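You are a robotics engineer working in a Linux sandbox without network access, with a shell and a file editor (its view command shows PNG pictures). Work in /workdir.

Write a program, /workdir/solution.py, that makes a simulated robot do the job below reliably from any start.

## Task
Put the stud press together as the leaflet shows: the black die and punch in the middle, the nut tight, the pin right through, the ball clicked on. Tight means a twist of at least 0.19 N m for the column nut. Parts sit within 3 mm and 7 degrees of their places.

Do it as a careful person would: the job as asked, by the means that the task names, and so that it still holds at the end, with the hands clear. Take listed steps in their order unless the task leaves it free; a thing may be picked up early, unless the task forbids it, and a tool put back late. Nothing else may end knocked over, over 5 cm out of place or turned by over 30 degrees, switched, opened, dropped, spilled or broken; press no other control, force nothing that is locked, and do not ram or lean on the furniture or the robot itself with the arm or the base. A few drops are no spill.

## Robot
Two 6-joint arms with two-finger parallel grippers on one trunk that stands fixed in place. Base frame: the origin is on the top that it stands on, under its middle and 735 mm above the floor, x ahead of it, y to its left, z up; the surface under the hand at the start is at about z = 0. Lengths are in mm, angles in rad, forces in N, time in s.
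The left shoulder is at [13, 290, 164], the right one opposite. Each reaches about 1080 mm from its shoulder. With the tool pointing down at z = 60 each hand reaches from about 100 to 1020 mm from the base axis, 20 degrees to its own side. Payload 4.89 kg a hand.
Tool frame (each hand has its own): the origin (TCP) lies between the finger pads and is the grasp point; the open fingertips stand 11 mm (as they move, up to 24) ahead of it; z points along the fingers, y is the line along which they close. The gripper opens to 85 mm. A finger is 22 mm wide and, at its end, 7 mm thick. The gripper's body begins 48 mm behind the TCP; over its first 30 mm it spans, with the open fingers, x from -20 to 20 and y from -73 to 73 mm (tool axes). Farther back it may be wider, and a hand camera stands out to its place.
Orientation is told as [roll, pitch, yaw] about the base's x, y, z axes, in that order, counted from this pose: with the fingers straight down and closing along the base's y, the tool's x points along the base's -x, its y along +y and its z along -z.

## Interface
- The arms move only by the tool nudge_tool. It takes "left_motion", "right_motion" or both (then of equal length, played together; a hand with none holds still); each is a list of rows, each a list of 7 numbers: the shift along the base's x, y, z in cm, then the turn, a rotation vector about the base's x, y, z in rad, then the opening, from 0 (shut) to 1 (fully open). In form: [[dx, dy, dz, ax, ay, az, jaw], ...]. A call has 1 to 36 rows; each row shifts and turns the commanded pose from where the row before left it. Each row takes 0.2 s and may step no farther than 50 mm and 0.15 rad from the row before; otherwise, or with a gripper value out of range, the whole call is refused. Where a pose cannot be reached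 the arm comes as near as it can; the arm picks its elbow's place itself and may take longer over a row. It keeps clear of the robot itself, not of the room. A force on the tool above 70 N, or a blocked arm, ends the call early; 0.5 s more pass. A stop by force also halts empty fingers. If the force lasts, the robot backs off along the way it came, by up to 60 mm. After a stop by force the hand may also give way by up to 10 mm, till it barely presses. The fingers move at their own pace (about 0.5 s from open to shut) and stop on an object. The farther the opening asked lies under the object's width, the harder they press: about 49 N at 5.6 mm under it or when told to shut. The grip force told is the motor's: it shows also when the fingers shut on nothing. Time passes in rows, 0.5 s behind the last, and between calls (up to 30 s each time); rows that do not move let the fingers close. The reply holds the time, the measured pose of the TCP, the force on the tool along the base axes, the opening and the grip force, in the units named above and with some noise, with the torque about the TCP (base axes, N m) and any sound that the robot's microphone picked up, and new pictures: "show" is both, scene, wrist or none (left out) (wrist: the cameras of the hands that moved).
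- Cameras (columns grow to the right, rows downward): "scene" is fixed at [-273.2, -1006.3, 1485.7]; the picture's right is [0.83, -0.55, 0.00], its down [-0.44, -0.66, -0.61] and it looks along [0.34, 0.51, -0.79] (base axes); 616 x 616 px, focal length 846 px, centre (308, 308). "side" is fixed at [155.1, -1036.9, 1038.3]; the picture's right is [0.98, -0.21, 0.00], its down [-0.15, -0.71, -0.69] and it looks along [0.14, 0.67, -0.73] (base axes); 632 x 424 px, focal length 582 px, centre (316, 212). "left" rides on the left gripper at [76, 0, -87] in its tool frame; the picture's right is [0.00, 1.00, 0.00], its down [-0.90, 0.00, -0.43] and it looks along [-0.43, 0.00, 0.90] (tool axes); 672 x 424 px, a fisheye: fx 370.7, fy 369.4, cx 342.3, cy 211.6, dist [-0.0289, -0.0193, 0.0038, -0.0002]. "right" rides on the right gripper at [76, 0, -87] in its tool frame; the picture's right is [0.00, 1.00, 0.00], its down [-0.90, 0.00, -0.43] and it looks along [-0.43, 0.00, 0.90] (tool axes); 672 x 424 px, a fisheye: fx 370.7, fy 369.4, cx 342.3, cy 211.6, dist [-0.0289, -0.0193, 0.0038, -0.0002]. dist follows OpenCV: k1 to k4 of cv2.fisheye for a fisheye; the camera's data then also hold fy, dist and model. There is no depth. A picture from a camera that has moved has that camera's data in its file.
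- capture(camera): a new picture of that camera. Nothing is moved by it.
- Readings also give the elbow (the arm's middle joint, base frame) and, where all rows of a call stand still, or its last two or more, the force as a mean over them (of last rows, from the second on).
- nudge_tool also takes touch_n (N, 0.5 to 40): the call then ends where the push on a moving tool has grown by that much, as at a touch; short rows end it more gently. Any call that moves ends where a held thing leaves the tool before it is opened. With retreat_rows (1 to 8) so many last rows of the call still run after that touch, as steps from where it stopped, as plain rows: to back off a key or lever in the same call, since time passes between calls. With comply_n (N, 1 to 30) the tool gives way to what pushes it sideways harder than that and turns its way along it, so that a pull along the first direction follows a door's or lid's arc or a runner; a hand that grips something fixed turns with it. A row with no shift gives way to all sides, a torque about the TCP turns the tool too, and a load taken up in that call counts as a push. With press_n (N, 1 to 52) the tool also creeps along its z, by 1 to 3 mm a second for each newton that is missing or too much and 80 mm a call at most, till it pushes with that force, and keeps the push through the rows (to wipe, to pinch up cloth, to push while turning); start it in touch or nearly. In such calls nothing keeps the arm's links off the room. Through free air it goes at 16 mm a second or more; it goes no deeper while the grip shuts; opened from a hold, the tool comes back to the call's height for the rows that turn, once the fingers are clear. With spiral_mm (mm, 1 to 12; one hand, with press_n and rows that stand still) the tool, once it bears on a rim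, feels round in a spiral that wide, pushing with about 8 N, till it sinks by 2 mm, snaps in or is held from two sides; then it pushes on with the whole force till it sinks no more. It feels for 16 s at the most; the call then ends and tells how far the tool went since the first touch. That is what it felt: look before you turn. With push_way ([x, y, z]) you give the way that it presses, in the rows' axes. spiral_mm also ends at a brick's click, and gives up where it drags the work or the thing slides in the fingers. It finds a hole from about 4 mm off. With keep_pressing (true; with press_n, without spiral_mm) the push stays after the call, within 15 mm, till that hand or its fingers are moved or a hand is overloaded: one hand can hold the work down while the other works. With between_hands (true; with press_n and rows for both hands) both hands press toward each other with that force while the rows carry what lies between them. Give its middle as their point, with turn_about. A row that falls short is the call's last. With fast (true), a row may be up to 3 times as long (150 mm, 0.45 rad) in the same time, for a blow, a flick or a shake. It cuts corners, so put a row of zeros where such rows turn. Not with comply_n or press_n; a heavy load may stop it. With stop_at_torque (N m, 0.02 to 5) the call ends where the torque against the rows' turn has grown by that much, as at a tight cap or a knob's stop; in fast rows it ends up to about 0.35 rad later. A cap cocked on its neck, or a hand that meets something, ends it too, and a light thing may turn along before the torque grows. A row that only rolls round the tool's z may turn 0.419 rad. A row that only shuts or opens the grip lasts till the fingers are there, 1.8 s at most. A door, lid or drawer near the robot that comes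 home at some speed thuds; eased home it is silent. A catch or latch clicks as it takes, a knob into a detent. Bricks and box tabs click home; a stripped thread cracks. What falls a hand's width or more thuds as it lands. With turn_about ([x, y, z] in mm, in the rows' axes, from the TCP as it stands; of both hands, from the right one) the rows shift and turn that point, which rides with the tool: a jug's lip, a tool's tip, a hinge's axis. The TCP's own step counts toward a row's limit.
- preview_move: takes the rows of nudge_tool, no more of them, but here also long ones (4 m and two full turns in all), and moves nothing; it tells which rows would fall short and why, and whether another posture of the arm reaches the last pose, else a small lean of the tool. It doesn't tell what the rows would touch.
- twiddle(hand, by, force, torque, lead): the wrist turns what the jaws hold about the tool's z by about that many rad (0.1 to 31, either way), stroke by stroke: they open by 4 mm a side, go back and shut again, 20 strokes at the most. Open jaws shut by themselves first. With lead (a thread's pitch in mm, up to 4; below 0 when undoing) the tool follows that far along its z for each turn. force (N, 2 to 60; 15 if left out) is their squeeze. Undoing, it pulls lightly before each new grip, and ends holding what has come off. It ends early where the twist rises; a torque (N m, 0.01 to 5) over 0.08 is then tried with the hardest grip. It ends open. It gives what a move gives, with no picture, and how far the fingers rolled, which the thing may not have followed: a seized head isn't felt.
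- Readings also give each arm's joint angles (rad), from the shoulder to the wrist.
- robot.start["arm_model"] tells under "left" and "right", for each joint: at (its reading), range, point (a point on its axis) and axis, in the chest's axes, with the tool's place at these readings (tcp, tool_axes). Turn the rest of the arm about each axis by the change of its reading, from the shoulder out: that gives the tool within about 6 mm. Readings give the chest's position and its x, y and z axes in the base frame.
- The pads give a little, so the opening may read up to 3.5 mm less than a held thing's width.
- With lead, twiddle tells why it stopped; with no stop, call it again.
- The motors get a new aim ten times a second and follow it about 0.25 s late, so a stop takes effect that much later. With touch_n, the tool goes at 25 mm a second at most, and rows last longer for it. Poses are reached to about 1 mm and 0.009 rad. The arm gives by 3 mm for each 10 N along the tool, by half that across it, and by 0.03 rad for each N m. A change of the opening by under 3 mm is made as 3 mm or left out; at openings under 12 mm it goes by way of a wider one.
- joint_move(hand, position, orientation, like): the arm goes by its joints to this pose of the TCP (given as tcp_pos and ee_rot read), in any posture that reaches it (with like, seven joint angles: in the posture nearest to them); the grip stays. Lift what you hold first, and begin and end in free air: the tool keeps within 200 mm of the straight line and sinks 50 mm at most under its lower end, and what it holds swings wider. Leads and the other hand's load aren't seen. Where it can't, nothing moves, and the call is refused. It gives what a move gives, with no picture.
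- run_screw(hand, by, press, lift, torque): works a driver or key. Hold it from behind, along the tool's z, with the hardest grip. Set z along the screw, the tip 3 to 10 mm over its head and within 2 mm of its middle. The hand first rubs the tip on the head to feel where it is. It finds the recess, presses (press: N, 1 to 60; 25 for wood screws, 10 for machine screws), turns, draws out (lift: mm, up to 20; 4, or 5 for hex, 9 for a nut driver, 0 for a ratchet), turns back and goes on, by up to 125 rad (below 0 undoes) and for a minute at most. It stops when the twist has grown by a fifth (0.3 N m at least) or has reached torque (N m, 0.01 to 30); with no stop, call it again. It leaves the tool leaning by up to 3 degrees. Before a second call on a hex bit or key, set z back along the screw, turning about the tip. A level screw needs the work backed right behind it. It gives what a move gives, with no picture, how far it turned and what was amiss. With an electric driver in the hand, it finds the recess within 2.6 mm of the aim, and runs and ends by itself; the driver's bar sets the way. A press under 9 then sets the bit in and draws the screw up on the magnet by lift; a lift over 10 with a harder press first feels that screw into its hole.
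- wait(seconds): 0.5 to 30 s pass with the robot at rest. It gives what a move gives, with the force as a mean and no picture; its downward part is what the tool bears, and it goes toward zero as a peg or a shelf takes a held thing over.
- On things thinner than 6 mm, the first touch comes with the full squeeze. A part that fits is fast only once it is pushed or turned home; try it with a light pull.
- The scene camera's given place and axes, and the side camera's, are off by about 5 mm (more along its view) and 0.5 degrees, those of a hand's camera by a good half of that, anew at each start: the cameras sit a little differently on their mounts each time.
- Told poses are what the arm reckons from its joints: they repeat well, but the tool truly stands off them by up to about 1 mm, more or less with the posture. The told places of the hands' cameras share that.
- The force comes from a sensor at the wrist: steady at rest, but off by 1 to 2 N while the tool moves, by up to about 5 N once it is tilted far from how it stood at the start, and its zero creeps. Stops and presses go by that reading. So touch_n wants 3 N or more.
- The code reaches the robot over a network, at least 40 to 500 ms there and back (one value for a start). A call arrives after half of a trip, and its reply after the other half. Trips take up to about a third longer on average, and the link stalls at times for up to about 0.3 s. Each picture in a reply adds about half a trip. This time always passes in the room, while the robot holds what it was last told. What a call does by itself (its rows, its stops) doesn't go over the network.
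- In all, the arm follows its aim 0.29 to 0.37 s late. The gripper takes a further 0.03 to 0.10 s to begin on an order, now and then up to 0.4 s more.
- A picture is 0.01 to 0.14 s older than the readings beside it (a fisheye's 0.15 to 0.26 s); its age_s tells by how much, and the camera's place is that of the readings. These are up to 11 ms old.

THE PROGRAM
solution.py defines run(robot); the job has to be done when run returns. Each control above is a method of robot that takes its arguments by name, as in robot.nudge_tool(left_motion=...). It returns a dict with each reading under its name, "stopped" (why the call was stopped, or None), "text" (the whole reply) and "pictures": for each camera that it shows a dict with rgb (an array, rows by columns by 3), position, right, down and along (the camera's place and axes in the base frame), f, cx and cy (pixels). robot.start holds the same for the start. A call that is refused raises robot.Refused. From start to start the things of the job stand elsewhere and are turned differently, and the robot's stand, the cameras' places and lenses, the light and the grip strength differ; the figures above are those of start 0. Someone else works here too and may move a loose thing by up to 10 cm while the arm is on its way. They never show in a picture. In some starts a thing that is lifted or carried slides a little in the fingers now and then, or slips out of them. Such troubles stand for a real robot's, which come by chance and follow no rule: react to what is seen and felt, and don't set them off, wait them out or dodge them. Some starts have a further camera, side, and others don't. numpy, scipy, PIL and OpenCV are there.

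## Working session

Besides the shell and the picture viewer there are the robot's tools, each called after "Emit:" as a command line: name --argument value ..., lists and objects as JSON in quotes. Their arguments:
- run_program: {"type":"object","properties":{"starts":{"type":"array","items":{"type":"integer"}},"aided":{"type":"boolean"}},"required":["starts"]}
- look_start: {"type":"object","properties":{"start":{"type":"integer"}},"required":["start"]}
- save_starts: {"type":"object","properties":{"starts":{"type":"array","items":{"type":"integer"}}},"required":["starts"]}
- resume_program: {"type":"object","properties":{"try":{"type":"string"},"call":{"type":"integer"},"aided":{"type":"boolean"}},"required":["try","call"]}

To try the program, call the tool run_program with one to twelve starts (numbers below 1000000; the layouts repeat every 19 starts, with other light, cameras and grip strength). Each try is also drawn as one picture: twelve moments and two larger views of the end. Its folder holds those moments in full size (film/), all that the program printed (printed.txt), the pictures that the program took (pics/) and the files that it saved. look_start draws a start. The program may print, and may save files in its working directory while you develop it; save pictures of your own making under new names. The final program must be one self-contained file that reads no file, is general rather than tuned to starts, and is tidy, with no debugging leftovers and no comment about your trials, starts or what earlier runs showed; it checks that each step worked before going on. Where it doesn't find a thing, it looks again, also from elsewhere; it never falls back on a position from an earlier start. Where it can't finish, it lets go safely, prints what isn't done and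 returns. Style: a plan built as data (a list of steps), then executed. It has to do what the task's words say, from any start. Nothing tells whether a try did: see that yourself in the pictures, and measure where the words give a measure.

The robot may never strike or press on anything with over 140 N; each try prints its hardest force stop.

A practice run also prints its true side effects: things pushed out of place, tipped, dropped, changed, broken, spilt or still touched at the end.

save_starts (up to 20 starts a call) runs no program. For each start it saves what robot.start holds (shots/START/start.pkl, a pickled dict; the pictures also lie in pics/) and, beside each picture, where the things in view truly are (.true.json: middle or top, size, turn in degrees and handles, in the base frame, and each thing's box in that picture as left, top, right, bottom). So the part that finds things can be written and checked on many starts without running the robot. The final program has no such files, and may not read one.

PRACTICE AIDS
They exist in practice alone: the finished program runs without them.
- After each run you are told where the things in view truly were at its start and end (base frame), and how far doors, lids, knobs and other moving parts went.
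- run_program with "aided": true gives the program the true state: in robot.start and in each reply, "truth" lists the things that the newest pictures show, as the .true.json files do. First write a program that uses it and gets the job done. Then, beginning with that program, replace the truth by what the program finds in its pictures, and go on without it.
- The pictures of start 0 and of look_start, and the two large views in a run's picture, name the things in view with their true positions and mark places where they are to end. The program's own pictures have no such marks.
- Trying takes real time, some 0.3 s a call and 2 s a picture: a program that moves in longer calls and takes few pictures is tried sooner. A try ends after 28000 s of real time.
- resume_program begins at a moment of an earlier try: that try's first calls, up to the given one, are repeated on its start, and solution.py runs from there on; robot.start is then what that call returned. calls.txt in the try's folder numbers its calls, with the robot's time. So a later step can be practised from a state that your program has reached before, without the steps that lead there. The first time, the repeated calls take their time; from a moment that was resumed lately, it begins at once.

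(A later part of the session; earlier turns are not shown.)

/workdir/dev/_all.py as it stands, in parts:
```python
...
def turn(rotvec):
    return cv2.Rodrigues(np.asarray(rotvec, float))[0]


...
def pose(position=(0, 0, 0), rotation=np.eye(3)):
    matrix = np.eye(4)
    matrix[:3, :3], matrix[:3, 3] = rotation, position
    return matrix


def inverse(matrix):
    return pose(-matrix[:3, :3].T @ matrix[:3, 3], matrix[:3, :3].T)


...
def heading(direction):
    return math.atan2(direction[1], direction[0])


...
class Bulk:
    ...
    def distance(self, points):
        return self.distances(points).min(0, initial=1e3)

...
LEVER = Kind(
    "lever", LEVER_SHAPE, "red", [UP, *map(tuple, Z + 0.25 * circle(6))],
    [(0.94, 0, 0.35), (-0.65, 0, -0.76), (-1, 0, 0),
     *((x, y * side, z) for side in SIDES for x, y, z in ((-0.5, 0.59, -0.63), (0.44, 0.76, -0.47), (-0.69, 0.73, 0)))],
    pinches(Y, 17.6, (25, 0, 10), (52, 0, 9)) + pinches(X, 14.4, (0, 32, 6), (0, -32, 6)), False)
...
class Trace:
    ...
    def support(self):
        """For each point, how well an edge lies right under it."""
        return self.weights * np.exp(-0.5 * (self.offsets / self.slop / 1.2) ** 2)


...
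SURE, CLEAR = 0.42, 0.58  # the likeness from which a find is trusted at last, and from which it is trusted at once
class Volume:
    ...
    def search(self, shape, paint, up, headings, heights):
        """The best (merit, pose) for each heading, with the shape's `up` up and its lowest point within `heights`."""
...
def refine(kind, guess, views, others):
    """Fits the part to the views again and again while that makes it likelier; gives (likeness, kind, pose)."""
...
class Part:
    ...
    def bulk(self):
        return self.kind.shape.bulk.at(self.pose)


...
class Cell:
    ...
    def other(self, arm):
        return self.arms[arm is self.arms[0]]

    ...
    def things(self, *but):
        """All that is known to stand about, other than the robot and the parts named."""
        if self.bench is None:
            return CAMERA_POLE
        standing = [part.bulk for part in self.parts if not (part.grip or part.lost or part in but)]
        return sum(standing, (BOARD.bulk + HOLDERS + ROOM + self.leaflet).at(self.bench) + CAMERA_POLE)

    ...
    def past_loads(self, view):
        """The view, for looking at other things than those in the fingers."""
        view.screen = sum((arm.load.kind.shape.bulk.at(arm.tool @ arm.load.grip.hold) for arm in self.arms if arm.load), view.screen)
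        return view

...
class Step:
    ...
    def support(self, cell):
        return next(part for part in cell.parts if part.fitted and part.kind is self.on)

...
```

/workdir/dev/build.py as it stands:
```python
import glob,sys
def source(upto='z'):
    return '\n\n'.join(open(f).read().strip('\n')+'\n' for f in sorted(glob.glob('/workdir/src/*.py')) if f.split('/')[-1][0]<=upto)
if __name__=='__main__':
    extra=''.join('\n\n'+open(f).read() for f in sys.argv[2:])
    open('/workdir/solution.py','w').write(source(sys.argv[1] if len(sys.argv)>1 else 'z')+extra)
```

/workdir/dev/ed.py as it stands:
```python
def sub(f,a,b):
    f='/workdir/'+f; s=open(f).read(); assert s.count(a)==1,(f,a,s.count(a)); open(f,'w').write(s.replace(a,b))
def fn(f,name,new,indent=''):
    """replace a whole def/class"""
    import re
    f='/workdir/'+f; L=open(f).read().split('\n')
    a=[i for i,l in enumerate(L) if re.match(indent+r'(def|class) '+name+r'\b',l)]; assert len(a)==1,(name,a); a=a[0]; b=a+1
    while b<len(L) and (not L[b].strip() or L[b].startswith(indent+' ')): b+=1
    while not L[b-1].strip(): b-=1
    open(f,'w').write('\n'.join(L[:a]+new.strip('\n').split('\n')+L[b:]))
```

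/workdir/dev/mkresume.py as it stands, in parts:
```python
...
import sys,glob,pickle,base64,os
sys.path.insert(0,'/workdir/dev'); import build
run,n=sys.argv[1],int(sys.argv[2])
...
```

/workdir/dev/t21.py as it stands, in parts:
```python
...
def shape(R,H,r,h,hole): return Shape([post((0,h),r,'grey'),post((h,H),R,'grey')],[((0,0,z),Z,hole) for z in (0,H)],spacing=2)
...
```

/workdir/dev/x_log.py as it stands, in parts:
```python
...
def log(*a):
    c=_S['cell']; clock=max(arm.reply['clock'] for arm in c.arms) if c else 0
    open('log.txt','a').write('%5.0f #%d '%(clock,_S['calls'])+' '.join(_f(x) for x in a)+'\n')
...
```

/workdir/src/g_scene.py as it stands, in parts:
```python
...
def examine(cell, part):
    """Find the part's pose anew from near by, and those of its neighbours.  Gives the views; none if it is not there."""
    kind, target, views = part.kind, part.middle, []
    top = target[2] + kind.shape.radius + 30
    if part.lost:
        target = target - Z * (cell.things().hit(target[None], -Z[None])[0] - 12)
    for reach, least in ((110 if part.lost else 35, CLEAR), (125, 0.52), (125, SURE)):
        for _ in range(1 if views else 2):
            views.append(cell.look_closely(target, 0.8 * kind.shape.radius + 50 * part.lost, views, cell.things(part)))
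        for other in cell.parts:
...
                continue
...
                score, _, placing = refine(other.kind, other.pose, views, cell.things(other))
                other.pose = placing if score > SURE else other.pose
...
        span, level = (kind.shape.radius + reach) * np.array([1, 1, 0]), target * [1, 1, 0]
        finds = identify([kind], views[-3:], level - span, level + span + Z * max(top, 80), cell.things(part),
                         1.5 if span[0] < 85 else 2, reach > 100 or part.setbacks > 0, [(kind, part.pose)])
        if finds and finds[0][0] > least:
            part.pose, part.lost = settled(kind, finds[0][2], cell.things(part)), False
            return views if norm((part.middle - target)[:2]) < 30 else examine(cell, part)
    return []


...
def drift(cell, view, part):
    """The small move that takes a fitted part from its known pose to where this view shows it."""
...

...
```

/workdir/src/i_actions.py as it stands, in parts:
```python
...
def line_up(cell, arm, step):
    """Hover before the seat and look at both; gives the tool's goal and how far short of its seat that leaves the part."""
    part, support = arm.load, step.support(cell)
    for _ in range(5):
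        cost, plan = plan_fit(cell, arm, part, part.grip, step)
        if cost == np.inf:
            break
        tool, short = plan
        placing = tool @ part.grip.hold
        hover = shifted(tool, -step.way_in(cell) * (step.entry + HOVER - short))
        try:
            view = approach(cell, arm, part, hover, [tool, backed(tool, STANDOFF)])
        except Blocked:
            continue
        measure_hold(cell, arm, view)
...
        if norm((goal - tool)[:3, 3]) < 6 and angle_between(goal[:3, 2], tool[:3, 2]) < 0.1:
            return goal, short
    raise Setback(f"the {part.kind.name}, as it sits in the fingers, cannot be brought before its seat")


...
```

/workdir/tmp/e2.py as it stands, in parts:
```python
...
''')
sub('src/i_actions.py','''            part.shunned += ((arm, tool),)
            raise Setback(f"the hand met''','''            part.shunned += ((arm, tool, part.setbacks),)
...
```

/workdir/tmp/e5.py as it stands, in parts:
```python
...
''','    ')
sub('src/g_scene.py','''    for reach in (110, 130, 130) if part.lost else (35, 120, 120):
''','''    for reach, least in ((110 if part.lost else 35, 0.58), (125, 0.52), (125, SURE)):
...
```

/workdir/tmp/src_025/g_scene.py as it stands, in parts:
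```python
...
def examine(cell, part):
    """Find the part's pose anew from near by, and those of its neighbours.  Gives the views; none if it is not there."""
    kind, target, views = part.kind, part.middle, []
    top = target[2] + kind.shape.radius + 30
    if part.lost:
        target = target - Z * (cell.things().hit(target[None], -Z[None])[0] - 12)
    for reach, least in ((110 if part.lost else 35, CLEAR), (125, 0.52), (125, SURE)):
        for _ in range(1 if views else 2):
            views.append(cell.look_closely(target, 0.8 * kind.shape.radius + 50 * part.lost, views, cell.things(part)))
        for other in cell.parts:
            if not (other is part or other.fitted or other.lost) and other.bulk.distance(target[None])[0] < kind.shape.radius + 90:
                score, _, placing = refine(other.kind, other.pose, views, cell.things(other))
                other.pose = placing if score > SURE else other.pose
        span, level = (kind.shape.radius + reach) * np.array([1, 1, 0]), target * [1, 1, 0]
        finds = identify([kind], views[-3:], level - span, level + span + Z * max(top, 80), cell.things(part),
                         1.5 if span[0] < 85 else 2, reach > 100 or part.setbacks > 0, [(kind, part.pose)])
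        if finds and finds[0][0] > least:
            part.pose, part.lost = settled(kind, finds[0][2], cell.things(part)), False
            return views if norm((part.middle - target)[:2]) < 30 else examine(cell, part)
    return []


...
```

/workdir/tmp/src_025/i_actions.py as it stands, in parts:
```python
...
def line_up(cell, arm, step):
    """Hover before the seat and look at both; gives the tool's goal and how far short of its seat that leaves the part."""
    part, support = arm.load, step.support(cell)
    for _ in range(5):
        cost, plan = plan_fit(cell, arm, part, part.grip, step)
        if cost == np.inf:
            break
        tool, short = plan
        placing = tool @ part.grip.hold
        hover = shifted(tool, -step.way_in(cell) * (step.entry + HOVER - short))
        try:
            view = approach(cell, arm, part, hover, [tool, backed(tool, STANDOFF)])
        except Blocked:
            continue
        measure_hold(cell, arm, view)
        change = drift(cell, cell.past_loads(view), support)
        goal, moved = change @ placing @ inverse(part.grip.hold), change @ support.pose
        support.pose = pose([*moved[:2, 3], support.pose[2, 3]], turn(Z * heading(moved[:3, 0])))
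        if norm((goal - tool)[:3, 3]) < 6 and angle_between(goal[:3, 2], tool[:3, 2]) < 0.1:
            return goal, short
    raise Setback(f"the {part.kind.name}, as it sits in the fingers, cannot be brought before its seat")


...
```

Emit:
resume_program --try "031_start57" --call 303 --aided true

```text
start 57: the program ran to its end; ended at 1411 s after 72 calls; force stops 0; side effects: none; picture: runs/032_start57/film.png
truly, at the start (base frame, mm): edge fence middle [208.0, 226.0, 28.0], turned -114.0 degrees; press head middle [464.0, 168.0, 48.0], turned -179.0 degrees; thick washer middle [330.0, 285.0, 23.0], turned -90.0 degrees; stud die middle [235.0, -295.0, 26.0], turned -90.0 degrees; return spring middle [261.0, -342.0, 23.0], turned -19.0 degrees; stud punch middle [355.0, -295.0, 43.0], turned -90.0 degrees; eyelet die middle [222.0, -337.0, 24.0], turned 93.0 degrees; return spring middle [262.0, -455.0, 23.0], turned 112.0 degrees; eyelet punch middle [389.0, -390.0, 43.0], turned -178.0 degrees; stud die middle [280.0, -155.0, 24.0], turned 42.0 degrees; return spring middle [287.0, -36.0, 23.0], turned 104.0 degrees; stud punch middle [347.0, -201.0, 43.0], turned 8.0 degrees; press lever middle [462.0, -263.0, 58.0], turned -32.0 degrees; pivot pin middle [449.0, -394.0, 27.0], turned 24.0 degrees; column nut middle [404.0, 350.0, 19.0], turned 77.0 degrees; handle ball middle [629.0, 301.0, 15.0], turned -58.0 degrees
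truly, at the end (base frame, mm): edge fence middle [378.0, -60.0, 46.0], turned -90.0 degrees; press head middle [404.0, -60.0, 123.0], turned -90.0 degrees; thick washer middle [459.0, -60.0, 159.0], turned -125.0 degrees; stud die middle [346.0, -8.0, 44.0], turned -59.0 degrees; return spring middle [346.0, -8.0, 114.0], turned 26.0 degrees; stud punch middle [346.0, -8.0, 106.0], turned -62.0 degrees; eyelet die middle [345.0, -60.0, 44.0], turned 57.0 degrees; return spring middle [345.0, -60.0, 114.0], turned 126.0 degrees; eyelet punch middle [345.0, -60.0, 106.0], turned -134.0 degrees; stud die middle [345.0, -112.0, 44.0], turned 31.0 degrees; return spring middle [346.0, -113.0, 114.0], turned -45.0 degrees; stud punch middle [345.0, -113.0, 106.0], turned 23.0 degrees; press lever middle [364.0, -63.0, 185.0], turned -87.0 degrees; pivot pin middle [402.0, -67.0, 147.0], turned 8.0 degrees; column nut middle [458.0, -60.0, 170.0], turned -79.0 degrees; handle ball middle [322.0, -65.0, 233.0], turned -135.0 degrees
Stopping: the ball is nowhere to be seen.
Not in place: ball.
```

```bash
cd /workdir && python3 - <<'E'
import sys; sys.path.insert(0,'/workdir/dev')
from ed import *
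sub('src/g_scene.py','''            if not (other is part or other.fitted or other.lost) and other.bulk.distance(target[None])[0] < kind.shape.radius + 90:
                score, _, placing = refine(other.kind, other.pose, views, cell.things(other))
                other.pose = placing if score > SURE else other.pose
''','''            if other is part or other.lost or other.bulk.distance(target[None])[0] > kind.shape.radius + 90:
                continue
            if not other.fitted:
                score, _, placing = refine(other.kind, other.pose, views, cell.things(other))
                other.pose = placing if score > SURE else other.pose
            elif other.kind is LEVER:
                follow(cell, views[-1], other)
''')
open('src/g_scene.py','a').write('''

def follow(cell, view, part):
    """Take the fitted part to stand, level and as high as before, where this view shows it; gives its drift."""
    change = drift(cell, view, part)
    moved = change @ part.pose
    part.pose = pose([*moved[:2, 3], part.pose[2, 3]], turn(Z * heading(moved[:3, 0])))
    return change
''')
sub('src/i_actions.py','''        change = drift(cell, cell.past_loads(view), support)
        goal, moved = change @ placing @ inverse(part.grip.hold), change @ support.pose
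        support.pose = pose([*moved[:2, 3], support.pose[2, 3]], turn(Z * heading(moved[:3, 0])))
''','''        goal = follow(cell, cell.past_loads(view), support) @ placing @ inverse(part.grip.hold)
''')
E
tail -30 src/g_scene.py; python3 dev/mkresume.py 031_start57 125
```

```text
        leeway = (0.8, 0.5, 2 if slide else 0.5, 0.003, 0.06 if swing else 0.008, 0.003)
        placing = fit(shape, start, [view], others, leeway, (9, 6, 4, 2.5, 2, 1.5), np.column_stack([cross(across, fall), across, fall]))
        doubt = bool(slide) * (0.11 + 0.01 * norm(apply(placing - gripped, shape.centre))) + bool(swing) * 0.08
        return edge_support(shape, placing, [view], others) - doubt, placing

    slips = [(slide, 0) for slide in (0, 2, 5, 9, -2, -5)] + [(1, swing) for swing in (-0.3, -0.12, 0.12, 0.3) if part.kind is not KNOB]
    support, placing = max((trial(*slip) for slip in slips), key=lambda find: find[0])
    if support > 0.25:
        part.grip = replace(part.grip, hold=inverse(tool) @ placing)


def drift(cell, view, part):
    """The small move that takes a fitted part from its known pose to where this view shows it."""
    def trial(start):
        placing = fit(shape, start, [view], others, (1.5, 1.5, 0.5, 0.001, 0.001, 0.008), (6, 4, 3, 2, 1.5))
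        return edge_support(shape, placing, [view], others) - 0.008 * norm(apply(start - part.pose, shape.centre)), placing

    shape, others = part.kind.shape, cell.things(part)
    starts = [shifted(part.pose, shift) for shift in (0 * Z, *2.5 * circle(4))]
    if part.kind is LEVER:  # it has play in its fork
        starts += [turned(part.pose, turn(Z * swing), apply(part.pose, X * PIVOT_X)) for swing in (-0.06, -0.03, 0.03, 0.06)]
    return max(map(trial, starts), key=lambda find: find[0])[1] @ inverse(part.pose)


def follow(cell, view, part):
    """Take the fitted part to stand, level and as high as before, where this view shows it; gives its drift."""
    change = drift(cell, view, part)
    moved = change @ part.pose
    part.pose = pose([*moved[:2, 3], part.pose[2, 3]], turn(Z * heading(moved[:3, 0])))
    return change
call 303
```

Emit:
resume_program --try "031_start57" --call 303 --aided true

```text
start 57: the program ran to its end; ended at 1166 s after 36 calls; force stops 0; side effects: none; picture: runs/033_start57/film.png
truly, at the start (base frame, mm): edge fence middle [208.0, 226.0, 28.0], turned -114.0 degrees; press head middle [464.0, 168.0, 48.0], turned -179.0 degrees; thick washer middle [330.0, 285.0, 23.0], turned -90.0 degrees; stud die middle [235.0, -295.0, 26.0], turned -90.0 degrees; return spring middle [261.0, -342.0, 23.0], turned -19.0 degrees; stud punch middle [355.0, -295.0, 43.0], turned -90.0 degrees; eyelet die middle [222.0, -337.0, 24.0], turned 93.0 degrees; return spring middle [262.0, -455.0, 23.0], turned 112.0 degrees; eyelet punch middle [389.0, -390.0, 43.0], turned -178.0 degrees; stud die middle [280.0, -155.0, 24.0], turned 42.0 degrees; return spring middle [287.0, -36.0, 23.0], turned 104.0 degrees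; stud punch middle [347.0, -201.0, 43.0], turned 8.0 degrees; press lever middle [462.0, -263.0, 58.0], turned -32.0 degrees; pivot pin middle [449.0, -394.0, 27.0], turned 24.0 degrees; column nut middle [404.0, 350.0, 19.0], turned 77.0 degrees; handle ball middle [629.0, 301.0, 15.0], turned -58.0 degrees
truly, at the end (base frame, mm): edge fence middle [378.0, -60.0, 46.0], turned -90.0 degrees; press head middle [404.0, -60.0, 123.0], turned -90.0 degrees; thick washer middle [459.0, -60.0, 159.0], turned -126.0 degrees; stud die middle [346.0, -8.0, 44.0], turned -59.0 degrees; return spring middle [346.0, -7.0, 114.0], turned 26.0 degrees; stud punch middle [346.0, -7.0, 106.0], turned -62.0 degrees; eyelet die middle [345.0, -60.0, 44.0], turned 57.0 degrees; return spring middle [345.0, -60.0, 114.0], turned 126.0 degrees; eyelet punch middle [346.0, -59.0, 106.0], turned -135.0 degrees; stud die middle [345.0, -112.0, 44.0], turned 31.0 degrees; return spring middle [346.0, -113.0, 114.0], turned -45.0 degrees; stud punch middle [346.0, -112.0, 106.0], turned 23.0 degrees; press lever middle [364.0, -60.0, 185.0], turned -90.0 degrees; pivot pin middle [402.0, -67.0, 147.0], turned 7.0 degrees; column nut middle [458.0, -60.0, 170.0], turned -79.0 degrees; handle ball middle [322.0, -60.0, 232.0], turned -155.0 degrees
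The press is assembled.
```

```bash
cd /workdir && python3 dev/build.py z dev/x_log.py; cat > dev/fin.py <<'E'
"""fin.py RUNPREFIX : setbacks from logs of all runs with that prefix"""
import sys,glob,re,os
for d in sorted(glob.glob(f'/workdir/runs/{sys.argv[1]}_start*')):
    print('==',os.path.basename(d))
    f=d+'/log.txt'
    if os.path.exists(f):
        for l in open(f):
            if re.search(r'!! carry_out|!! (seek|fit_in|make_ready|pick_up|click_on|screw_down)|STOP|False|put_down|shove_out|CRASH|heard (?!snap)',l): print('  ',l.strip()[:170])
E
```

```text
(no output)
```

Emit:
run_program --starts '[67,68,69,70,71,72,73,74,75,76]' --aided true

```text
start 67: the program ran to its end; ended at 1000 s after 303 calls; force stops 0; side effects: none; picture: runs/034_start67/film.png
truly, at the start (base frame, mm): edge fence middle [208.0, 57.0, 28.0], turned -79.0 degrees; press head middle [395.0, 154.0, 48.0], turned -31.0 degrees; thick washer middle [280.0, 285.0, 23.0], turned -90.0 degrees; stud die middle [185.0, -295.0, 26.0], turned -90.0 degrees; return spring middle [470.0, -98.0, 23.0], turned 146.0 degrees; stud punch middle [305.0, -295.0, 43.0], turned -90.0 degrees; eyelet die middle [258.0, -323.0, 24.0], turned 115.0 degrees; return spring middle [380.0, -452.0, 23.0], turned -20.0 degrees; eyelet punch middle [342.0, -338.0, 43.0], turned -96.0 degrees; stud die middle [185.0, -230.0, 26.0], turned -90.0 degrees; return spring middle [313.0, -490.0, 12.0], turned -26.0 degrees; stud punch middle [305.0, -230.0, 43.0], turned -90.0 degrees; press lever middle [417.0, -270.0, 58.0], turned -90.0 degrees; pivot pin middle [399.0, -394.0, 27.0], turned 24.0 degrees; column nut middle [391.0, 371.0, 10.0], turned 16.0 degrees;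 handle ball middle [562.0, 359.0, 15.0], turned -87.0 degrees
truly, at the end (base frame, mm): edge fence middle [328.0, -61.0, 46.0], turned -90.0 degrees; press head middle [354.0, -60.0, 123.0], turned -90.0 degrees; thick washer middle [409.0, -60.0, 159.0], turned -147.0 degrees; stud die middle [295.0, -112.0, 44.0], turned -109.0 degrees; return spring middle [296.0, -60.0, 114.0], turned 175.0 degrees; stud punch middle [295.0, -112.0, 106.0], turned -52.0 degrees; eyelet die middle [295.0, -60.0, 44.0], turned 144.0 degrees; return spring middle [295.0, -111.0, 114.0], turned 54.0 degrees; eyelet punch middle [296.0, -59.0, 106.0], turned -52.0 degrees; stud die middle [295.0, -8.0, 44.0], turned -106.0 degrees; return spring middle [295.0, -7.0, 114.0], turned 126.0 degrees; stud punch middle [296.0, -7.0, 106.0], turned -70.0 degrees; press lever middle [314.0, -59.0, 185.0], turned -89.0 degrees; pivot pin middle [352.0, -67.0, 147.0], turned 8.0 degrees; column nut middle [408.0, -60.0, 170.0], turned -87.0 degrees; handle ball middle [272.0, -60.0, 232.0], turned 172.0 degrees
The press is assembled.

start 68: the program ran to its end; ended at 1013 s after 301 calls; force stops 0; side effects: none; picture: runs/034_start68/film.png
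truly, at the start (base frame, mm): edge fence middle [163.0, 295.0, 24.0], turned -6.0 degrees; press head middle [414.0, 205.0, 48.0], turned -90.0 degrees; thick washer middle [330.0, 335.0, 23.0], turned -90.0 degrees; stud die middle [235.0, -245.0, 26.0], turned -90.0 degrees; return spring middle [267.0, -346.0, 23.0], turned -145.0 degrees; stud punch middle [355.0, -245.0, 43.0], turned -90.0 degrees; eyelet die middle [218.0, -325.0, 24.0], turned 8.0 degrees; return spring middle [273.0, -65.0, 23.0], turned 129.0 degrees; eyelet punch middle [380.0, -295.0, 43.0], turned -43.0 degrees; stud die middle [235.0, -180.0, 26.0], turned -90.0 degrees; return spring middle [211.0, -132.0, 23.0], turned -38.0 degrees; stud punch middle [355.0, -180.0, 43.0], turned -90.0 degrees; press lever middle [467.0, -220.0, 58.0], turned -90.0 degrees; pivot pin middle [449.0, -344.0, 27.0], turned 24.0 degrees; column nut middle [414.0, 365.0, 19.0], turned -54.0 degrees; handle ball middle [491.0, 399.0, 26.0], turned 82.0 degrees
truly, at the end (base frame, mm): edge fence middle [378.0, -9.0, 46.0], turned -90.0 degrees; press head middle [404.0, -10.0, 123.0], turned -90.0 degrees; thick washer middle [459.0, -10.0, 159.0], turned -136.0 degrees; stud die middle [346.0, 43.0, 44.0], turned -75.0 degrees; return spring middle [345.0, -61.0, 114.0], turned -112.0 degrees; stud punch middle [346.0, -61.0, 106.0], turned -78.0 degrees; eyelet die middle [345.0, -10.0, 44.0], turned -157.0 degrees; return spring middle [346.0, -9.0, 114.0], turned 130.0 degrees; eyelet punch middle [346.0, -9.0, 106.0], turned -3.0 degrees; stud die middle [345.0, -62.0, 44.0], turned -95.0 degrees; return spring middle [346.0, 43.0, 114.0], turned -39.0 degrees; stud punch middle [346.0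, 43.0, 106.0], turned -68.0 degrees; press lever middle [363.0, -10.0, 185.0], turned -90.0 degrees; pivot pin middle [402.0, -17.0, 147.0], turned 8.0 degrees; column nut middle [458.0, -10.0, 170.0], turned 145.0 degrees; handle ball middle [321.0, -10.0, 232.0], turned 9.0 degrees
The press is assembled.

start 69: the program ran to its end; ended at 1110 s after 311 calls; force stops 0; side effects: none; picture: runs/034_start69/film.png
truly, at the start (base frame, mm): edge fence middle [182.0, 242.0, 25.0], turned 134.0 degrees; press head middle [368.0, 202.0, 48.0], turned -162.0 degrees; thick washer middle [330.0, 335.0, 23.0], turned -90.0 degrees; stud die middle [251.0, -226.0, 24.0], turned -3.0 degrees; return spring middle [411.0, -315.0, 23.0], turned 134.0 degrees; stud punch middle [334.0, -241.0, 43.0], turned 129.0 degrees; eyelet die middle [193.0, -305.0, 13.0], turned -84.0 degrees; return spring middle [433.0, -450.0, 8.0], turned 178.0 degrees; eyelet punch middle [344.0, -342.0, 43.0], turned 13.0 degrees; stud die middle [216.0, -140.0, 24.0], turned -60.0 degrees; return spring middle [220.0, -390.0, 23.0], turned 63.0 degrees; stud punch middle [283.0, -113.0, 43.0], turned -5.0 degrees; press lever middle [557.0, -336.0, 53.0], turned 82.0 degrees; pivot pin middle [450.0, -344.0, 27.0], turned 24.0 degrees; column nut middle [386.0, 389.0, 19.0], turned -129.0 degrees; handle ball middle [499.0, 369.0, 26.0], turned -94.0 degrees
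truly, at the end (base frame, mm): edge fence middle [378.0, -10.0, 46.0], turned 90.0 degrees; press head middle [404.0, -10.0, 123.0], turned -90.0 degrees; thick washer middle [459.0, -10.0, 159.0], turned -135.0 degrees; stud die middle [345.0, -62.0, 44.0], turned -10.0 degrees; return spring middle [346.0, -10.0, 114.0], turned 158.0 degrees; stud punch middle [346.0, -62.0, 106.0], turned 139.0 degrees; eyelet die middle [345.0, -10.0, 44.0], turned 125.0 degrees; return spring middle [346.0, -63.0, 114.0], turned 128.0 degrees; eyelet punch middle [346.0, -10.0, 106.0], turned 57.0 degrees; stud die middle [346.0, 42.0, 44.0], turned -61.0 degrees; return spring middle [346.0, 42.0, 114.0], turned 107.0 degrees; stud punch middle [346.0, 42.0, 106.0], turned -6.0 degrees; press lever middle [364.0, -10.0, 185.0], turned -90.0 degrees; pivot pin middle [402.0, -17.0, 147.0], turned 8.0 degrees; column nut middle [458.0, -10.0, 170.0], turned 51.0 degrees; handle ball middle [322.0, -9.0, 232.0], turned 177.0 degrees
The press is assembled.

start 70: the program ran to its end; ended at 1154 s after 327 calls; force stops 0; side effects: none; picture: runs/034_start70/film.png
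truly, at the start (base frame, mm): edge fence middle [222.0, 211.0, 28.0], turned 41.0 degrees; press head middle [414.0, 305.0, 48.0], turned -90.0 degrees; thick washer middle [330.0, 435.0, 23.0], turned -90.0 degrees; stud die middle [235.0, -145.0, 26.0], turned -90.0 degrees; return spring middle [196.0, -254.0, 12.0], turned 89.0 degrees; stud punch middle [355.0, -145.0, 43.0], turned -90.0 degrees; eyelet die middle [245.0, -238.0, 20.0], turned -161.0 degrees; return spring middle [337.0, -313.0, 23.0], turned 67.0 degrees; eyelet punch middle [298.0, -180.0, 43.0], turned 131.0 degrees; stud die middle [255.0, -54.0, 20.0], turned 148.0 degrees; return spring middle [209.0, -93.0, 23.0], turned -70.0 degrees; stud punch middle [287.0, -20.0, 43.0], turned 34.0 degrees; press lever middle [465.0, -131.0, 58.0], turned -167.0 degrees; pivot pin middle [449.0, -244.0, 27.0], turned 24.0 degrees; column nut middle [394.0, 486.0, 19.0], turned -127.0 degrees; handle ball middle [525.0, 459.0, 26.0], turned 23.0 degrees
truly, at the end (base frame, mm): edge fence middle [379.0, 90.0, 46.0], turned 90.0 degrees; press head middle [404.0, 90.0, 123.0], turned -90.0 degrees; thick washer middle [459.0, 90.0, 159.0], turned -140.0 degrees; stud die middle [346.0, 142.0, 44.0], turned -86.0 degrees; return spring middle [346.0, 90.0, 114.0], turned -166.0 degrees; stud punch middle [346.0, 142.0, 106.0], turned -70.0 degrees; eyelet die middle [345.0, 90.0, 44.0], turned 138.0 degrees; return spring middle [345.0, 143.0, 114.0], turned 112.0 degrees; eyelet punch middle [346.0, 90.0, 106.0], turned 151.0 degrees; stud die middle [345.0, 38.0, 44.0], turned 144.0 degrees; return spring middle [346.0, 38.0, 114.0], turned -53.0 degrees; stud punch middle [346.0, 38.0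, 106.0], turned 36.0 degrees; press lever middle [364.0, 90.0, 185.0], turned -90.0 degrees; pivot pin middle [402.0, 83.0, 147.0], turned 8.0 degrees; column nut middle [458.0, 90.0, 170.0], turned 48.0 degrees; handle ball middle [322.0, 91.0, 232.0], turned -19.0 degrees
Setback: the ball is no longer where it was.
The press is assembled.

start 71: the program ran to its end; ended at 1075 s after 317 calls; force stops 0; side effects: none; picture: runs/034_start71/film.png
truly, at the start (base frame, mm): edge fence middle [177.0, 191.0, 25.0], turned 0.0 degrees; press head middle [444.0, 202.0, 48.0], turned -68.0 degrees; thick washer middle [330.0, 335.0, 23.0], turned -90.0 degrees; stud die middle [266.0, -234.0, 20.0], turned 0.0 degrees; return spring middle [406.0, -328.0, 23.0], turned -157.0 degrees; stud punch middle [344.0, -262.0, 43.0], turned -81.0 degrees; eyelet die middle [262.0, -340.0, 24.0], turned 103.0 degrees; return spring middle [398.0, -400.0, 23.0], turned 12.0 degrees; eyelet punch middle [355.0, -310.0, 43.0], turned -90.0 degrees; stud die middle [282.0, -142.0, 24.0], turned 156.0 degrees; return spring middle [233.0, 40.0, 23.0], turned -28.0 degrees; stud punch middle [332.0, -161.0, 43.0], turned 134.0 degrees; press lever middle [467.0, -220.0, 58.0], turned -90.0 degrees; pivot pin middle [449.0, -344.0, 27.0], turned 24.0 degrees; column nut middle [469.0, 423.0, 10.0], turned 28.0 degrees; handle ball middle [584.0, 391.0, 14.0], turned -46.0 degrees
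truly, at the end (base frame, mm): edge fence middle [378.0, -10.0, 46.0], turned -90.0 degrees; press head middle [404.0, -10.0, 123.0], turned -90.0 degrees; thick washer middle [459.0, -10.0, 159.0], turned -136.0 degrees; stud die middle [345.0, -62.0, 44.0], turned 52.0 degrees; return spring middle [346.0, 43.0, 114.0], turned -112.0 degrees; stud punch middle [346.0, -61.0, 106.0], turned -67.0 degrees; eyelet die middle [345.0, -10.0, 44.0], turned 148.0 degrees; return spring middle [345.0, -10.0, 114.0], turned 70.0 degrees; eyelet punch middle [346.0, -10.0, 106.0], turned -45.0 degrees; stud die middle [345.0, 42.0, 44.0], turned -167.0 degrees; return spring middle [345.0, -62.0, 114.0], turned 11.0 degrees; stud punch middle [346.0, 43.0, 106.0], turned 146.0 degrees; press lever middle [364.0, -9.0, 185.0], turned -90.0 degrees; pivot pin middle [402.0, -17.0, 147.0], turned 8.0 degrees; column nut middle [458.0, -10.0, 170.0], turned 133.0 degrees; handle ball middle [322.0, -9.0, 232.0], turned -65.0 degrees
The press is assembled.

start 72: the program ran to its end; ended at 970 s after 299 calls; force stops 0; side effects: none; picture: runs/034_start72/film.png
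truly, at the start (base frame, mm): edge fence middle [103.0, 111.0, 23.0], turned -41.0 degrees; press head middle [364.0, 255.0, 48.0], turned -90.0 degrees; thick washer middle [280.0, 385.0, 23.0], turned -90.0 degrees; stud die middle [185.0, -195.0, 26.0], turned -90.0 degrees; return spring middle [157.0, -108.0, 23.0], turned 47.0 degrees; stud punch middle [305.0, -195.0, 43.0], turned -90.0 degrees; eyelet die middle [142.0, -217.0, 13.0], turned -167.0 degrees; return spring middle [507.0, -340.0, 8.0], turned -88.0 degrees; eyelet punch middle [293.0, -235.0, 43.0], turned 119.0 degrees; stud die middle [221.0, -57.0, 24.0], turned 87.0 degrees; return spring middle [441.0, -300.0, 23.0], turned -15.0 degrees; stud punch middle [305.0, -130.0, 43.0], turned -90.0 degrees; press lever middle [398.0, -171.0, 58.0], turned -98.0 degrees; pivot pin middle [399.0, -294.0, 27.0], turned 24.0 degrees; column nut middle [388.0, 425.0, 19.0], turned 42.0 degrees; handle ball middle [473.0, 430.0, 26.0], turned 178.0 degrees
truly, at the end (base frame, mm): edge fence middle [329.0, 41.0, 46.0], turned -90.0 degrees; press head middle [354.0, 40.0, 123.0], turned -90.0 degrees; thick washer middle [409.0, 40.0, 159.0], turned -125.0 degrees; stud die middle [295.0, -12.0, 44.0], turned -90.0 degrees; return spring middle [296.0, 40.0, 114.0], turned -24.0 degrees; stud punch middle [296.0, -12.0, 106.0], turned -77.0 degrees; eyelet die middle [296.0, 40.0, 44.0], turned -175.0 degrees; return spring middle [296.0, -12.0, 114.0], turned 145.0 degrees; eyelet punch middle [296.0, 39.0, 106.0], turned 134.0 degrees; stud die middle [295.0, 92.0, 44.0], turned 87.0 degrees; return spring middle [295.0, 92.0, 114.0], turned 37.0 degrees; stud punch middle [296.0, 92.0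, 106.0], turned -73.0 degrees; press lever middle [314.0, 40.0, 185.0], turned -91.0 degrees; pivot pin middle [352.0, 33.0, 147.0], turned 8.0 degrees; column nut middle [408.0, 40.0, 170.0], turned -140.0 degrees; handle ball middle [272.0, 41.0, 232.0], turned 70.0 degrees
The press is assembled.

start 73: the program ran to its end; ended at 1059 s after 301 calls; force stops 0; side effects: none; picture: runs/034_start73/film.png
truly, at the start (base frame, mm): edge fence middle [193.0, 119.0, 27.0], turned 172.0 degrees; press head middle [414.0, 205.0, 48.0], turned -90.0 degrees; thick washer middle [330.0, 335.0, 23.0], turned -90.0 degrees; stud die middle [235.0, -245.0, 26.0], turned -90.0 degrees; return spring middle [388.0, -170.0, 23.0], turned 165.0 degrees; stud punch middle [355.0, -245.0, 43.0], turned -90.0 degrees; eyelet die middle [211.0, -309.0, 24.0], turned -157.0 degrees; return spring middle [394.0, -389.0, 23.0], turned -155.0 degrees; eyelet punch middle [310.0, -276.0, 43.0], turned 81.0 degrees; stud die middle [235.0, -180.0, 26.0], turned -90.0 degrees; return spring middle [253.0, -358.0, 23.0], turned 81.0 degrees; stud punch middle [355.0, -180.0, 43.0], turned -90.0 degrees; press lever middle [467.0, -220.0, 58.0], turned -90.0 degrees; pivot pin middle [449.0, -344.0, 27.0], turned 24.0 degrees; column nut middle [470.0, 313.0, 19.0], turned 66.0 degrees; handle ball middle [529.0, 244.0, 26.0], turned -74.0 degrees
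truly, at the end (base frame, mm): edge fence middle [378.0, -9.0, 46.0], turned 90.0 degrees; press head middle [404.0, -10.0, 123.0], turned -90.0 degrees; thick washer middle [459.0, -10.0, 159.0], turned -135.0 degrees; stud die middle [345.0, -62.0, 44.0], turned -85.0 degrees; return spring middle [347.0, 43.0, 114.0], turned -146.0 degrees; stud punch middle [346.0, -62.0, 106.0], turned -76.0 degrees; eyelet die middle [346.0, -10.0, 44.0], turned 74.0 degrees; return spring middle [346.0, -62.0, 114.0], turned -112.0 degrees; eyelet punch middle [346.0, -9.0, 106.0], turned 106.0 degrees; stud die middle [345.0, 42.0, 44.0], turned -90.0 degrees; return spring middle [346.0, -10.0, 114.0], turned 78.0 degrees; stud punch middle [346.0, 43.0, 106.0], turned -77.0 degrees; press lever middle [364.0, -10.0, 185.0], turned -89.0 degrees; pivot pin middle [402.0, -17.0, 147.0], turned 8.0 degrees; column nut middle [458.0, -10.0, 170.0], turned -102.0 degrees; handle ball middle [322.0, -11.0, 232.0], turned -121.0 degrees
The press is assembled.

start 74: the program ran to its end; ended at 994 s after 297 calls; force stops 0; side effects: none; picture: runs/034_start74/film.png
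truly, at the start (base frame, mm): edge fence middle [237.0, 159.0, 28.0], turned -56.0 degrees; press head middle [379.0, 214.0, 48.0], turned -91.0 degrees; thick washer middle [330.0, 335.0, 23.0], turned -90.0 degrees; stud die middle [235.0, -245.0, 26.0], turned -90.0 degrees; return spring middle [404.0, -401.0, 23.0], turned -128.0 degrees; stud punch middle [355.0, -245.0, 43.0], turned -90.0 degrees; eyelet die middle [191.0, -336.0, 13.0], turned -113.0 degrees; return spring middle [266.0, -337.0, 23.0], turned -52.0 degrees; eyelet punch middle [321.0, -304.0, 43.0], turned -120.0 degrees; stud die middle [281.0, -126.0, 24.0], turned 13.0 degrees; return spring middle [237.0, -38.0, 23.0], turned -111.0 degrees; stud punch middle [369.0, -205.0, 43.0], turned 160.0 degrees; press lever middle [467.0, -220.0, 58.0], turned -90.0 degrees; pivot pin middle [450.0, -344.0, 27.0], turned 24.0 degrees; column nut middle [413.0, 360.0, 19.0], turned -176.0 degrees; handle ball middle [551.0, 363.0, 17.0], turned 40.0 degrees
truly, at the end (base frame, mm): edge fence middle [378.0, -10.0, 46.0], turned -90.0 degrees; press head middle [404.0, -11.0, 123.0], turned -90.0 degrees; thick washer middle [459.0, -10.0, 159.0], turned -135.0 degrees; stud die middle [345.0, -62.0, 44.0], turned -95.0 degrees; return spring middle [346.0, -63.0, 114.0], turned -83.0 degrees; stud punch middle [346.0, 41.0, 106.0], turned -61.0 degrees; eyelet die middle [345.0, -10.0, 44.0], turned -111.0 degrees; return spring middle [345.0, -11.0, 114.0], turned -45.0 degrees; eyelet punch middle [346.0, -11.0, 106.0], turned -86.0 degrees; stud die middle [345.0, 42.0, 44.0], turned 23.0 degrees; return spring middle [346.0, 41.0, 114.0], turned -108.0 degrees; stud punch middle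 [346.0, -63.0, 106.0], turned 168.0 degrees; press lever middle [364.0, -11.0, 185.0], turned -90.0 degrees; pivot pin middle [402.0, -18.0, 147.0], turned 8.0 degrees; column nut middle [458.0, -10.0, 170.0], turned 20.0 degrees; handle ball middle [322.0, -11.0, 232.0], turned -24.0 degrees
The press is assembled.

start 75: the program ran to its end; ended at 1004 s after 320 calls; force stops 0; side effects: none; picture: runs/034_start75/film.png
truly, at the start (base frame, mm): edge fence middle [176.0, 104.0, 7.0], turned 98.0 degrees; press head middle [439.0, 212.0, 48.0], turned -65.0 degrees; thick washer middle [330.0, 335.0, 23.0], turned -90.0 degrees; stud die middle [235.0, -245.0, 26.0], turned -90.0 degrees; return spring middle [238.0, -147.0, 23.0], turned -91.0 degrees; stud punch middle [355.0, -245.0, 43.0], turned -90.0 degrees; eyelet die middle [262.0, -317.0, 24.0], turned 44.0 degrees; return spring middle [183.0, -341.0, 8.0], turned -91.0 degrees; eyelet punch middle [344.0, -340.0, 43.0], turned 127.0 degrees; stud die middle [236.0, -94.0, 24.0], turned 69.0 degrees; return spring middle [288.0, -139.0, 23.0], turned -23.0 degrees; stud punch middle [347.0, -141.0, 43.0], turned -41.0 degrees; press lever middle [464.0, -200.0, 58.0], turned 25.0 degrees; pivot pin middle [449.0, -344.0, 27.0], turned 24.0 degrees; column nut middle [413.0, 373.0, 19.0], turned -141.0 degrees; handle ball middle [521.0, 433.0, 16.0], turned -51.0 degrees
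truly, at the end (base frame, mm): edge fence middle [378.0, -10.0, 46.0], turned -90.0 degrees; press head middle [404.0, -10.0, 123.0], turned -90.0 degrees; thick washer middle [459.0, -10.0, 159.0], turned -127.0 degrees; stud die middle [346.0, 42.0, 44.0], turned -76.0 degrees; return spring middle [346.0, -11.0, 114.0], turned -111.0 degrees; stud punch middle [346.0, 42.0, 106.0], turned -65.0 degrees; eyelet die middle [345.0, -10.0, 44.0], turned 76.0 degrees; return spring middle [346.0, -63.0, 114.0], turned 38.0 degrees; eyelet punch middle [346.0, -11.0, 106.0], turned 168.0 degrees; stud die middle [345.0, -62.0, 44.0], turned 57.0 degrees; return spring middle [346.0, 41.0, 114.0], turned -7.0 degrees; stud punch middle [346.0, -63.0, 106.0], turned -41.0 degrees; press lever middle [364.0, -10.0, 185.0], turned -89.0 degrees; pivot pin middle [402.0, -17.0, 147.0], turned 8.0 degrees; column nut middle [458.0, -10.0, 170.0], turned 61.0 degrees; handle ball middle [322.0, -11.0, 232.0], turned 161.0 degrees
The press is assembled.

start 76: the program ran to its end; ended at 990 s after 296 calls; force stops 0; side effects: none; picture: runs/034_start76/film.png
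truly, at the start (base frame, mm): edge fence middle [208.0, 226.0, 28.0], turned -114.0 degrees; press head middle [464.0, 169.0, 48.0], turned -179.0 degrees; thick washer middle [330.0, 285.0, 23.0], turned -90.0 degrees; stud die middle [235.0, -295.0, 26.0], turned -90.0 degrees; return spring middle [261.0, -342.0, 23.0], turned -19.0 degrees; stud punch middle [355.0, -295.0, 43.0], turned -90.0 degrees; eyelet die middle [222.0, -337.0, 24.0], turned 94.0 degrees; return spring middle [262.0, -455.0, 23.0], turned 112.0 degrees; eyelet punch middle [389.0, -390.0, 43.0], turned -178.0 degrees; stud die middle [280.0, -155.0, 24.0], turned 42.0 degrees; return spring middle [287.0, -36.0, 23.0], turned 105.0 degrees; stud punch middle [347.0, -201.0, 43.0], turned 8.0 degrees; press lever middle [462.0, -262.0, 58.0], turned -32.0 degrees; pivot pin middle [450.0, -394.0, 27.0], turned 24.0 degrees; column nut middle [404.0, 350.0, 19.0], turned 77.0 degrees; handle ball middle [629.0, 301.0, 15.0], turned -58.0 degrees
truly, at the end (base frame, mm): edge fence middle [378.0, -59.0, 46.0], turned -90.0 degrees; press head middle [404.0, -60.0, 123.0], turned -90.0 degrees; thick washer middle [459.0, -60.0, 159.0], turned -135.0 degrees; stud die middle [345.0, -112.0, 44.0], turned -87.0 degrees; return spring middle [346.0, -7.0, 114.0], turned 10.0 degrees; stud punch middle [346.0, -8.0, 106.0], turned -60.0 degrees; eyelet die middle [345.0, -60.0, 44.0], turned 66.0 degrees; return spring middle [346.0, -60.0, 114.0], turned 141.0 degrees; eyelet punch middle [346.0, -61.0, 106.0], turned -135.0 degrees; stud die middle [345.0, -8.0, 44.0], turned 53.0 degrees; return spring middle [347.0, -112.0, 114.0], turned -46.0 degrees; stud punch middle [346.0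, -112.0, 106.0], turned 23.0 degrees; press lever middle [364.0, -59.0, 185.0], turned -90.0 degrees; pivot pin middle [402.0, -67.0, 147.0], turned 8.0 degrees; column nut middle [458.0, -60.0, 170.0], turned -91.0 degrees; handle ball middle [322.0, -60.0, 232.0], turned -122.0 degrees
The press is assembled.
```

```bash
cd /workdir; python3 dev/fin.py 034; grep -h spiral runs/034_start*/log.txt | wc -l; grep -c spiral runs/034_start*/log.txt | tr '\n' ' '; grep -h screw runs/034_start6[78]/log.txt | cut -c1-330
```

```text
== 034_start67
   208 #67 is_seated brass die False ['v037'] like 0.00 off [-110.5 -181.6 -18.8] drift [-0.0 -0.1 0.3 0.5] cpu0.1
   987 #299 is_seated pin False ['v124'] like 0.00 off [-0.3 -0.6 -0.6] drift [-0.6 0.1 -0.0 0.9] cpu0.2
== 034_start68
== 034_start69
   632 #155 is_seated spring False ['v066'] like 0.71 off [0.2 0.1 -0.1] drift [0.0 -0.0 0.3 -1.0] cpu0.2
   1096 #307 is_seated pin False ['v125'] like 0.07 off [0.3 -2.2 1.2] drift [-0.0 0.2 0.1 0.2] cpu0.2
== 034_start70
   966 #269 !! pick_up the ball is no longer where it was
== 034_start71
== 034_start72
== 034_start73
== 034_start74
== 034_start75
   268 #93 is_seated fence False ['v044'] like 0.00 off [-218.0 113.0 -21.1] drift [0.2 0.3 -0.1 -0.1] cpu0.1
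   398 #141 is_seated nut False ['v062'] like 0.39 off [-0.9 0.0 -0.6] drift [-0.3 -0.2 0.7 -0.4] cpu0.1
   693 #198 is_seated spring False ['v081'] like 0.65 off [0.5 -0.1 1.0] drift [0.3 0.0 0.1 0.4] cpu0.2
   993 #316 is_seated pin False ['v129'] like 0.08 off [-0.2 -0.1 0.1] drift [0.5 0.1 -0.0 -1.7] cpu0.2
== 034_start76
19
runs/034_start67/log.txt:1 runs/034_start68/log.txt:2 runs/034_start69/log.txt:1 runs/034_start70/log.txt:2 runs/034_start71/log.txt:2 runs/034_start72/log.txt:1 runs/034_start73/log.txt:4 runs/034_start74/log.txt:0 runs/034_start75/log.txt:1 runs/034_start76/log.txt:5   463 #136     screw [407.7 -60.2 192.9] None -2.68 'clock: 463.3\nleft_tcp_pos: [407.7, -60.2, 192.9]\nleft_ee_rot: [0.005, -0.01, 2.89]\nleft_wrist_force: [-0.1, 0.2, -0.2]\nleft_mean force: [-0.05, -0.01, -0.25]\nleft_wrist_torque: [-0.01, -0.03, -0.02]\nleft_width: 46.1\nleft_finger_force: 0.0\nleft_joint angles: [0.712, 0.2
  526 #137     screw [406.9 -59.9 189.8] None -2.67 'clock: 525.9\nleft_tcp_pos: [406.9, -59.9, 189.8]\nleft_ee_rot: [0.002, -0.014, 2.895]\nleft_wrist_force: [-0.2, 0.1, 0.4]\nleft_mean force: [-0.23, -0.09, 0.11]\nleft_wrist_torque: [-0.01, -0.04, -0.02]\nleft_width: 44.8\nleft_finger_force: 0.0\nleft_joint angles: [0.714, 0.2
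  562 #138     screw [407.9 -60.1 189.2] the twist at the wrist rose to the torque asked for -1.59 'clock: 562.2\nleft_tcp_pos: [407.9, -60.1, 189.2]\nleft_ee_rot: [-0.009, -0.005, -2.308]\nleft_wrist_force: [0.0, 0.4, 0.6]\nleft_mean force: [0.36, 0.41, 0.45]\nleft_wrist_torque: [-0.04, -0.02, -0.01]\nleft_width: 45.2\nleft_fin
  469 #136     screw [458.4 -10.1 196.5] None -2.67 'clock: 469.3\nleft_tcp_pos: [458.4, -10.1, 196.5]\nleft_ee_rot: [0.009, 0.005, 3.018]\nleft_wrist_force: [-0.3, -0.2, 0.3]\nleft_mean force: [-0.4, -0.43, 0.29]\nleft_wrist_torque: [0.04, -0.03, -0.01]\nleft_width: 45.1\nleft_finger_force: 0.0\nleft_joint angles: [0.592, 0.241
  533 #137     screw [457.8 -10.4 193.6] None -2.65 'clock: 533.0\nleft_tcp_pos: [457.8, -10.4, 193.6]\nleft_ee_rot: [-0.009, 0.0, 3.03]\nleft_wrist_force: [0.4, 0.1, 0.2]\nleft_mean force: [0.27, 0.2, 0.22]\nleft_wrist_torque: [0.0, 0.07, 0.0]\nleft_width: 45.1\nleft_finger_force: 0.0\nleft_joint angles: [0.597, 0.251, 0.0, 1.6
  572 #138     screw [458.1 -10.0 193.0] the twist at the wrist rose to the torque asked for -1.84 'clock: 572.5\nleft_tcp_pos: [458.1, -10.0, 193.0]\nleft_ee_rot: [0.003, 0.004, -2.433]\nleft_wrist_force: [0.2, -0.3, 0.5]\nleft_mean force: [0.18, -0.15, 0.65]\nleft_wrist_torque: [0.05, 0.03, -0.01]\nleft_width: 45.1\nleft_finge
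```

```bash
cd /workdir && grep -n -B7 -A3 'is_seated brass die False' runs/034_start67/log.txt | cut -c1-170; echo; grep -n -B8 -A4 'is_seated fence False' runs/034_start75/log.txt | cut -c1-170; echo;  grep -n -B4 -A3 'is_seated nut False' runs/034_start75/log.txt | cut -c1-170; cd dev; python3 v.py 034_start67 37 034_start75 44 62 -s 450 -m 130 -dots -c 3
```

```text
26-  180 #54 choose_pick right lean 15 w 21.20 cost 0.70 mid [-2.5 -0.0 29.9] rel 15 cpu0.4
27-  186 #56     like 0.64
28-  189 #58 reach_in corr [0.1 0.1 -0.3] miss [0.1 -0.5 0.2]  cpu0.0
29-  194 #60 pick_up width 21.60 F [0.1 -1.5 0.7] cpu0.1
30-  197 #61 measure_hold v036 d [0.5 -0.3 -0.4] rot -0.26 sup 0.85 cpu0.1
31-  197 #61 line_up drift [0.5 -0.5 0.0 -0.3] short 0.00 lean 15 yaw 1.04 cpu0.3
32-  204 #65     touch off [-0.1 0.0 0.0] F [-0.2 -1.0 2.2] w 21.60 stopped in row 12 (right hand): the force on the tool change 
33:  208 #67 is_seated brass die False ['v037'] like 0.00 off [-110.5 -181.6 -18.8] drift [-0.0 -0.1 0.3 0.5] cpu0.1
34-  215 #69 is_seated brass die True ['v038', 'v039'] like 0.77 off [0.1 -0.8 -1.0] drift [0.3 1.3 0.2 1.8] cpu0.3
35-  215 #69 == STEP 3 fence rss 319
36-  219 #70 is_seated brass die True ['v040'] like 0.91 off [-0.3 0.6 -0.6] drift [-0.1 0.5 0.1 1.6] cpu0.1

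41-  218 #73 reach_in corr [-0.3 0.8 0.3] miss [0.1 -0.2 -0.7]  cpu0.0
42-  223 #75 pick_up width 34.00 F [0.2 0.1 -1.9] cpu0.1
43-  234 #78     like 0.87
44-  237 #80 reach_in corr [-0.4 -0.4 -0.6] miss [0.1 -0.1 -0.3]  cpu0.0
45-  243 #84 hand_over right width 13.90 [293.5 -42.4 155.4] 55 cpu0.5
46-  258 #87 measure_hold v043 d [1.0 1.3 -0.1] rot 0.65 sup 0.86 cpu0.1
47-  258 #87 line_up drift [0.8 -0.1 -0.1 0.2] short 0.00 lean 1 yaw 1.57 cpu0.4
48-  265 #91     touch off [-0.7 0.6 0.9] F [-0.6 0.1 0.9] w 13.90 stopped in row 14 (right hand): the force on the tool change 
49:  268 #93 is_seated fence False ['v044'] like 0.00 off [-218.0 113.0 -21.1] drift [0.2 0.3 -0.1 -0.1] cpu0.1
50-  275 #95 is_seated fence True ['v045', 'v046'] like 0.80 off [-0.2 -0.3 0.5] drift [0.6 1.1 -0.0 1.2] cpu0.3
51-  275 #95 == STEP 4 head rss 319
52-  279 #96 is_seated brass die True ['v047'] like 0.87 off [0.6 1.2 -0.8] drift [-0.4 -0.1 0.3 -0.5] cpu0.1
53-  279 #96 is_seated black die True ['v047'] like 0.92 off [0.8 1.6 -1.2] drift [-0.4 -0.1 0.3 -0.5] cpu0.1

81-  385 #135 measure_hold v061 d [-0.1 0.0 0.3] rot 0.12 sup 0.72 cpu0.1
82-  385 #135 line_up drift [0.4 0.4 0.7 -1.1] short 8.30 lean 0 yaw -0.78 cpu0.3
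83-  389 #138     touch off [-0.5 -0.3 4.2] F [-0.3 -0.2 -1.5] w 30.40 stopped in row 5 (left hand): the force on the tool changed  
84-  394 #139     spiral off [-1.0 -0.4 -1.0] F [0.2 -0.3 0.0] w 30.00 stopped in row 3 (left hand): it sank and bears again, or is 
85:  398 #141 is_seated nut False ['v062'] like 0.39 off [-0.9 0.0 -0.6] drift [-0.3 -0.2 0.7 -0.4] cpu0.1
86-  408 #144 is_seated nut True ['v063', 'v064'] like 0.75 off [-0.8 -0.2 -0.3] drift [-1.0 -1.2 0.3 4.2] cpu0.3
87-  413 #146     like 0.75
88-  416 #148 reach_in corr [-2.0 -1.0 0.7] miss [-0.3 0.6 0.0]  cpu0.0
```

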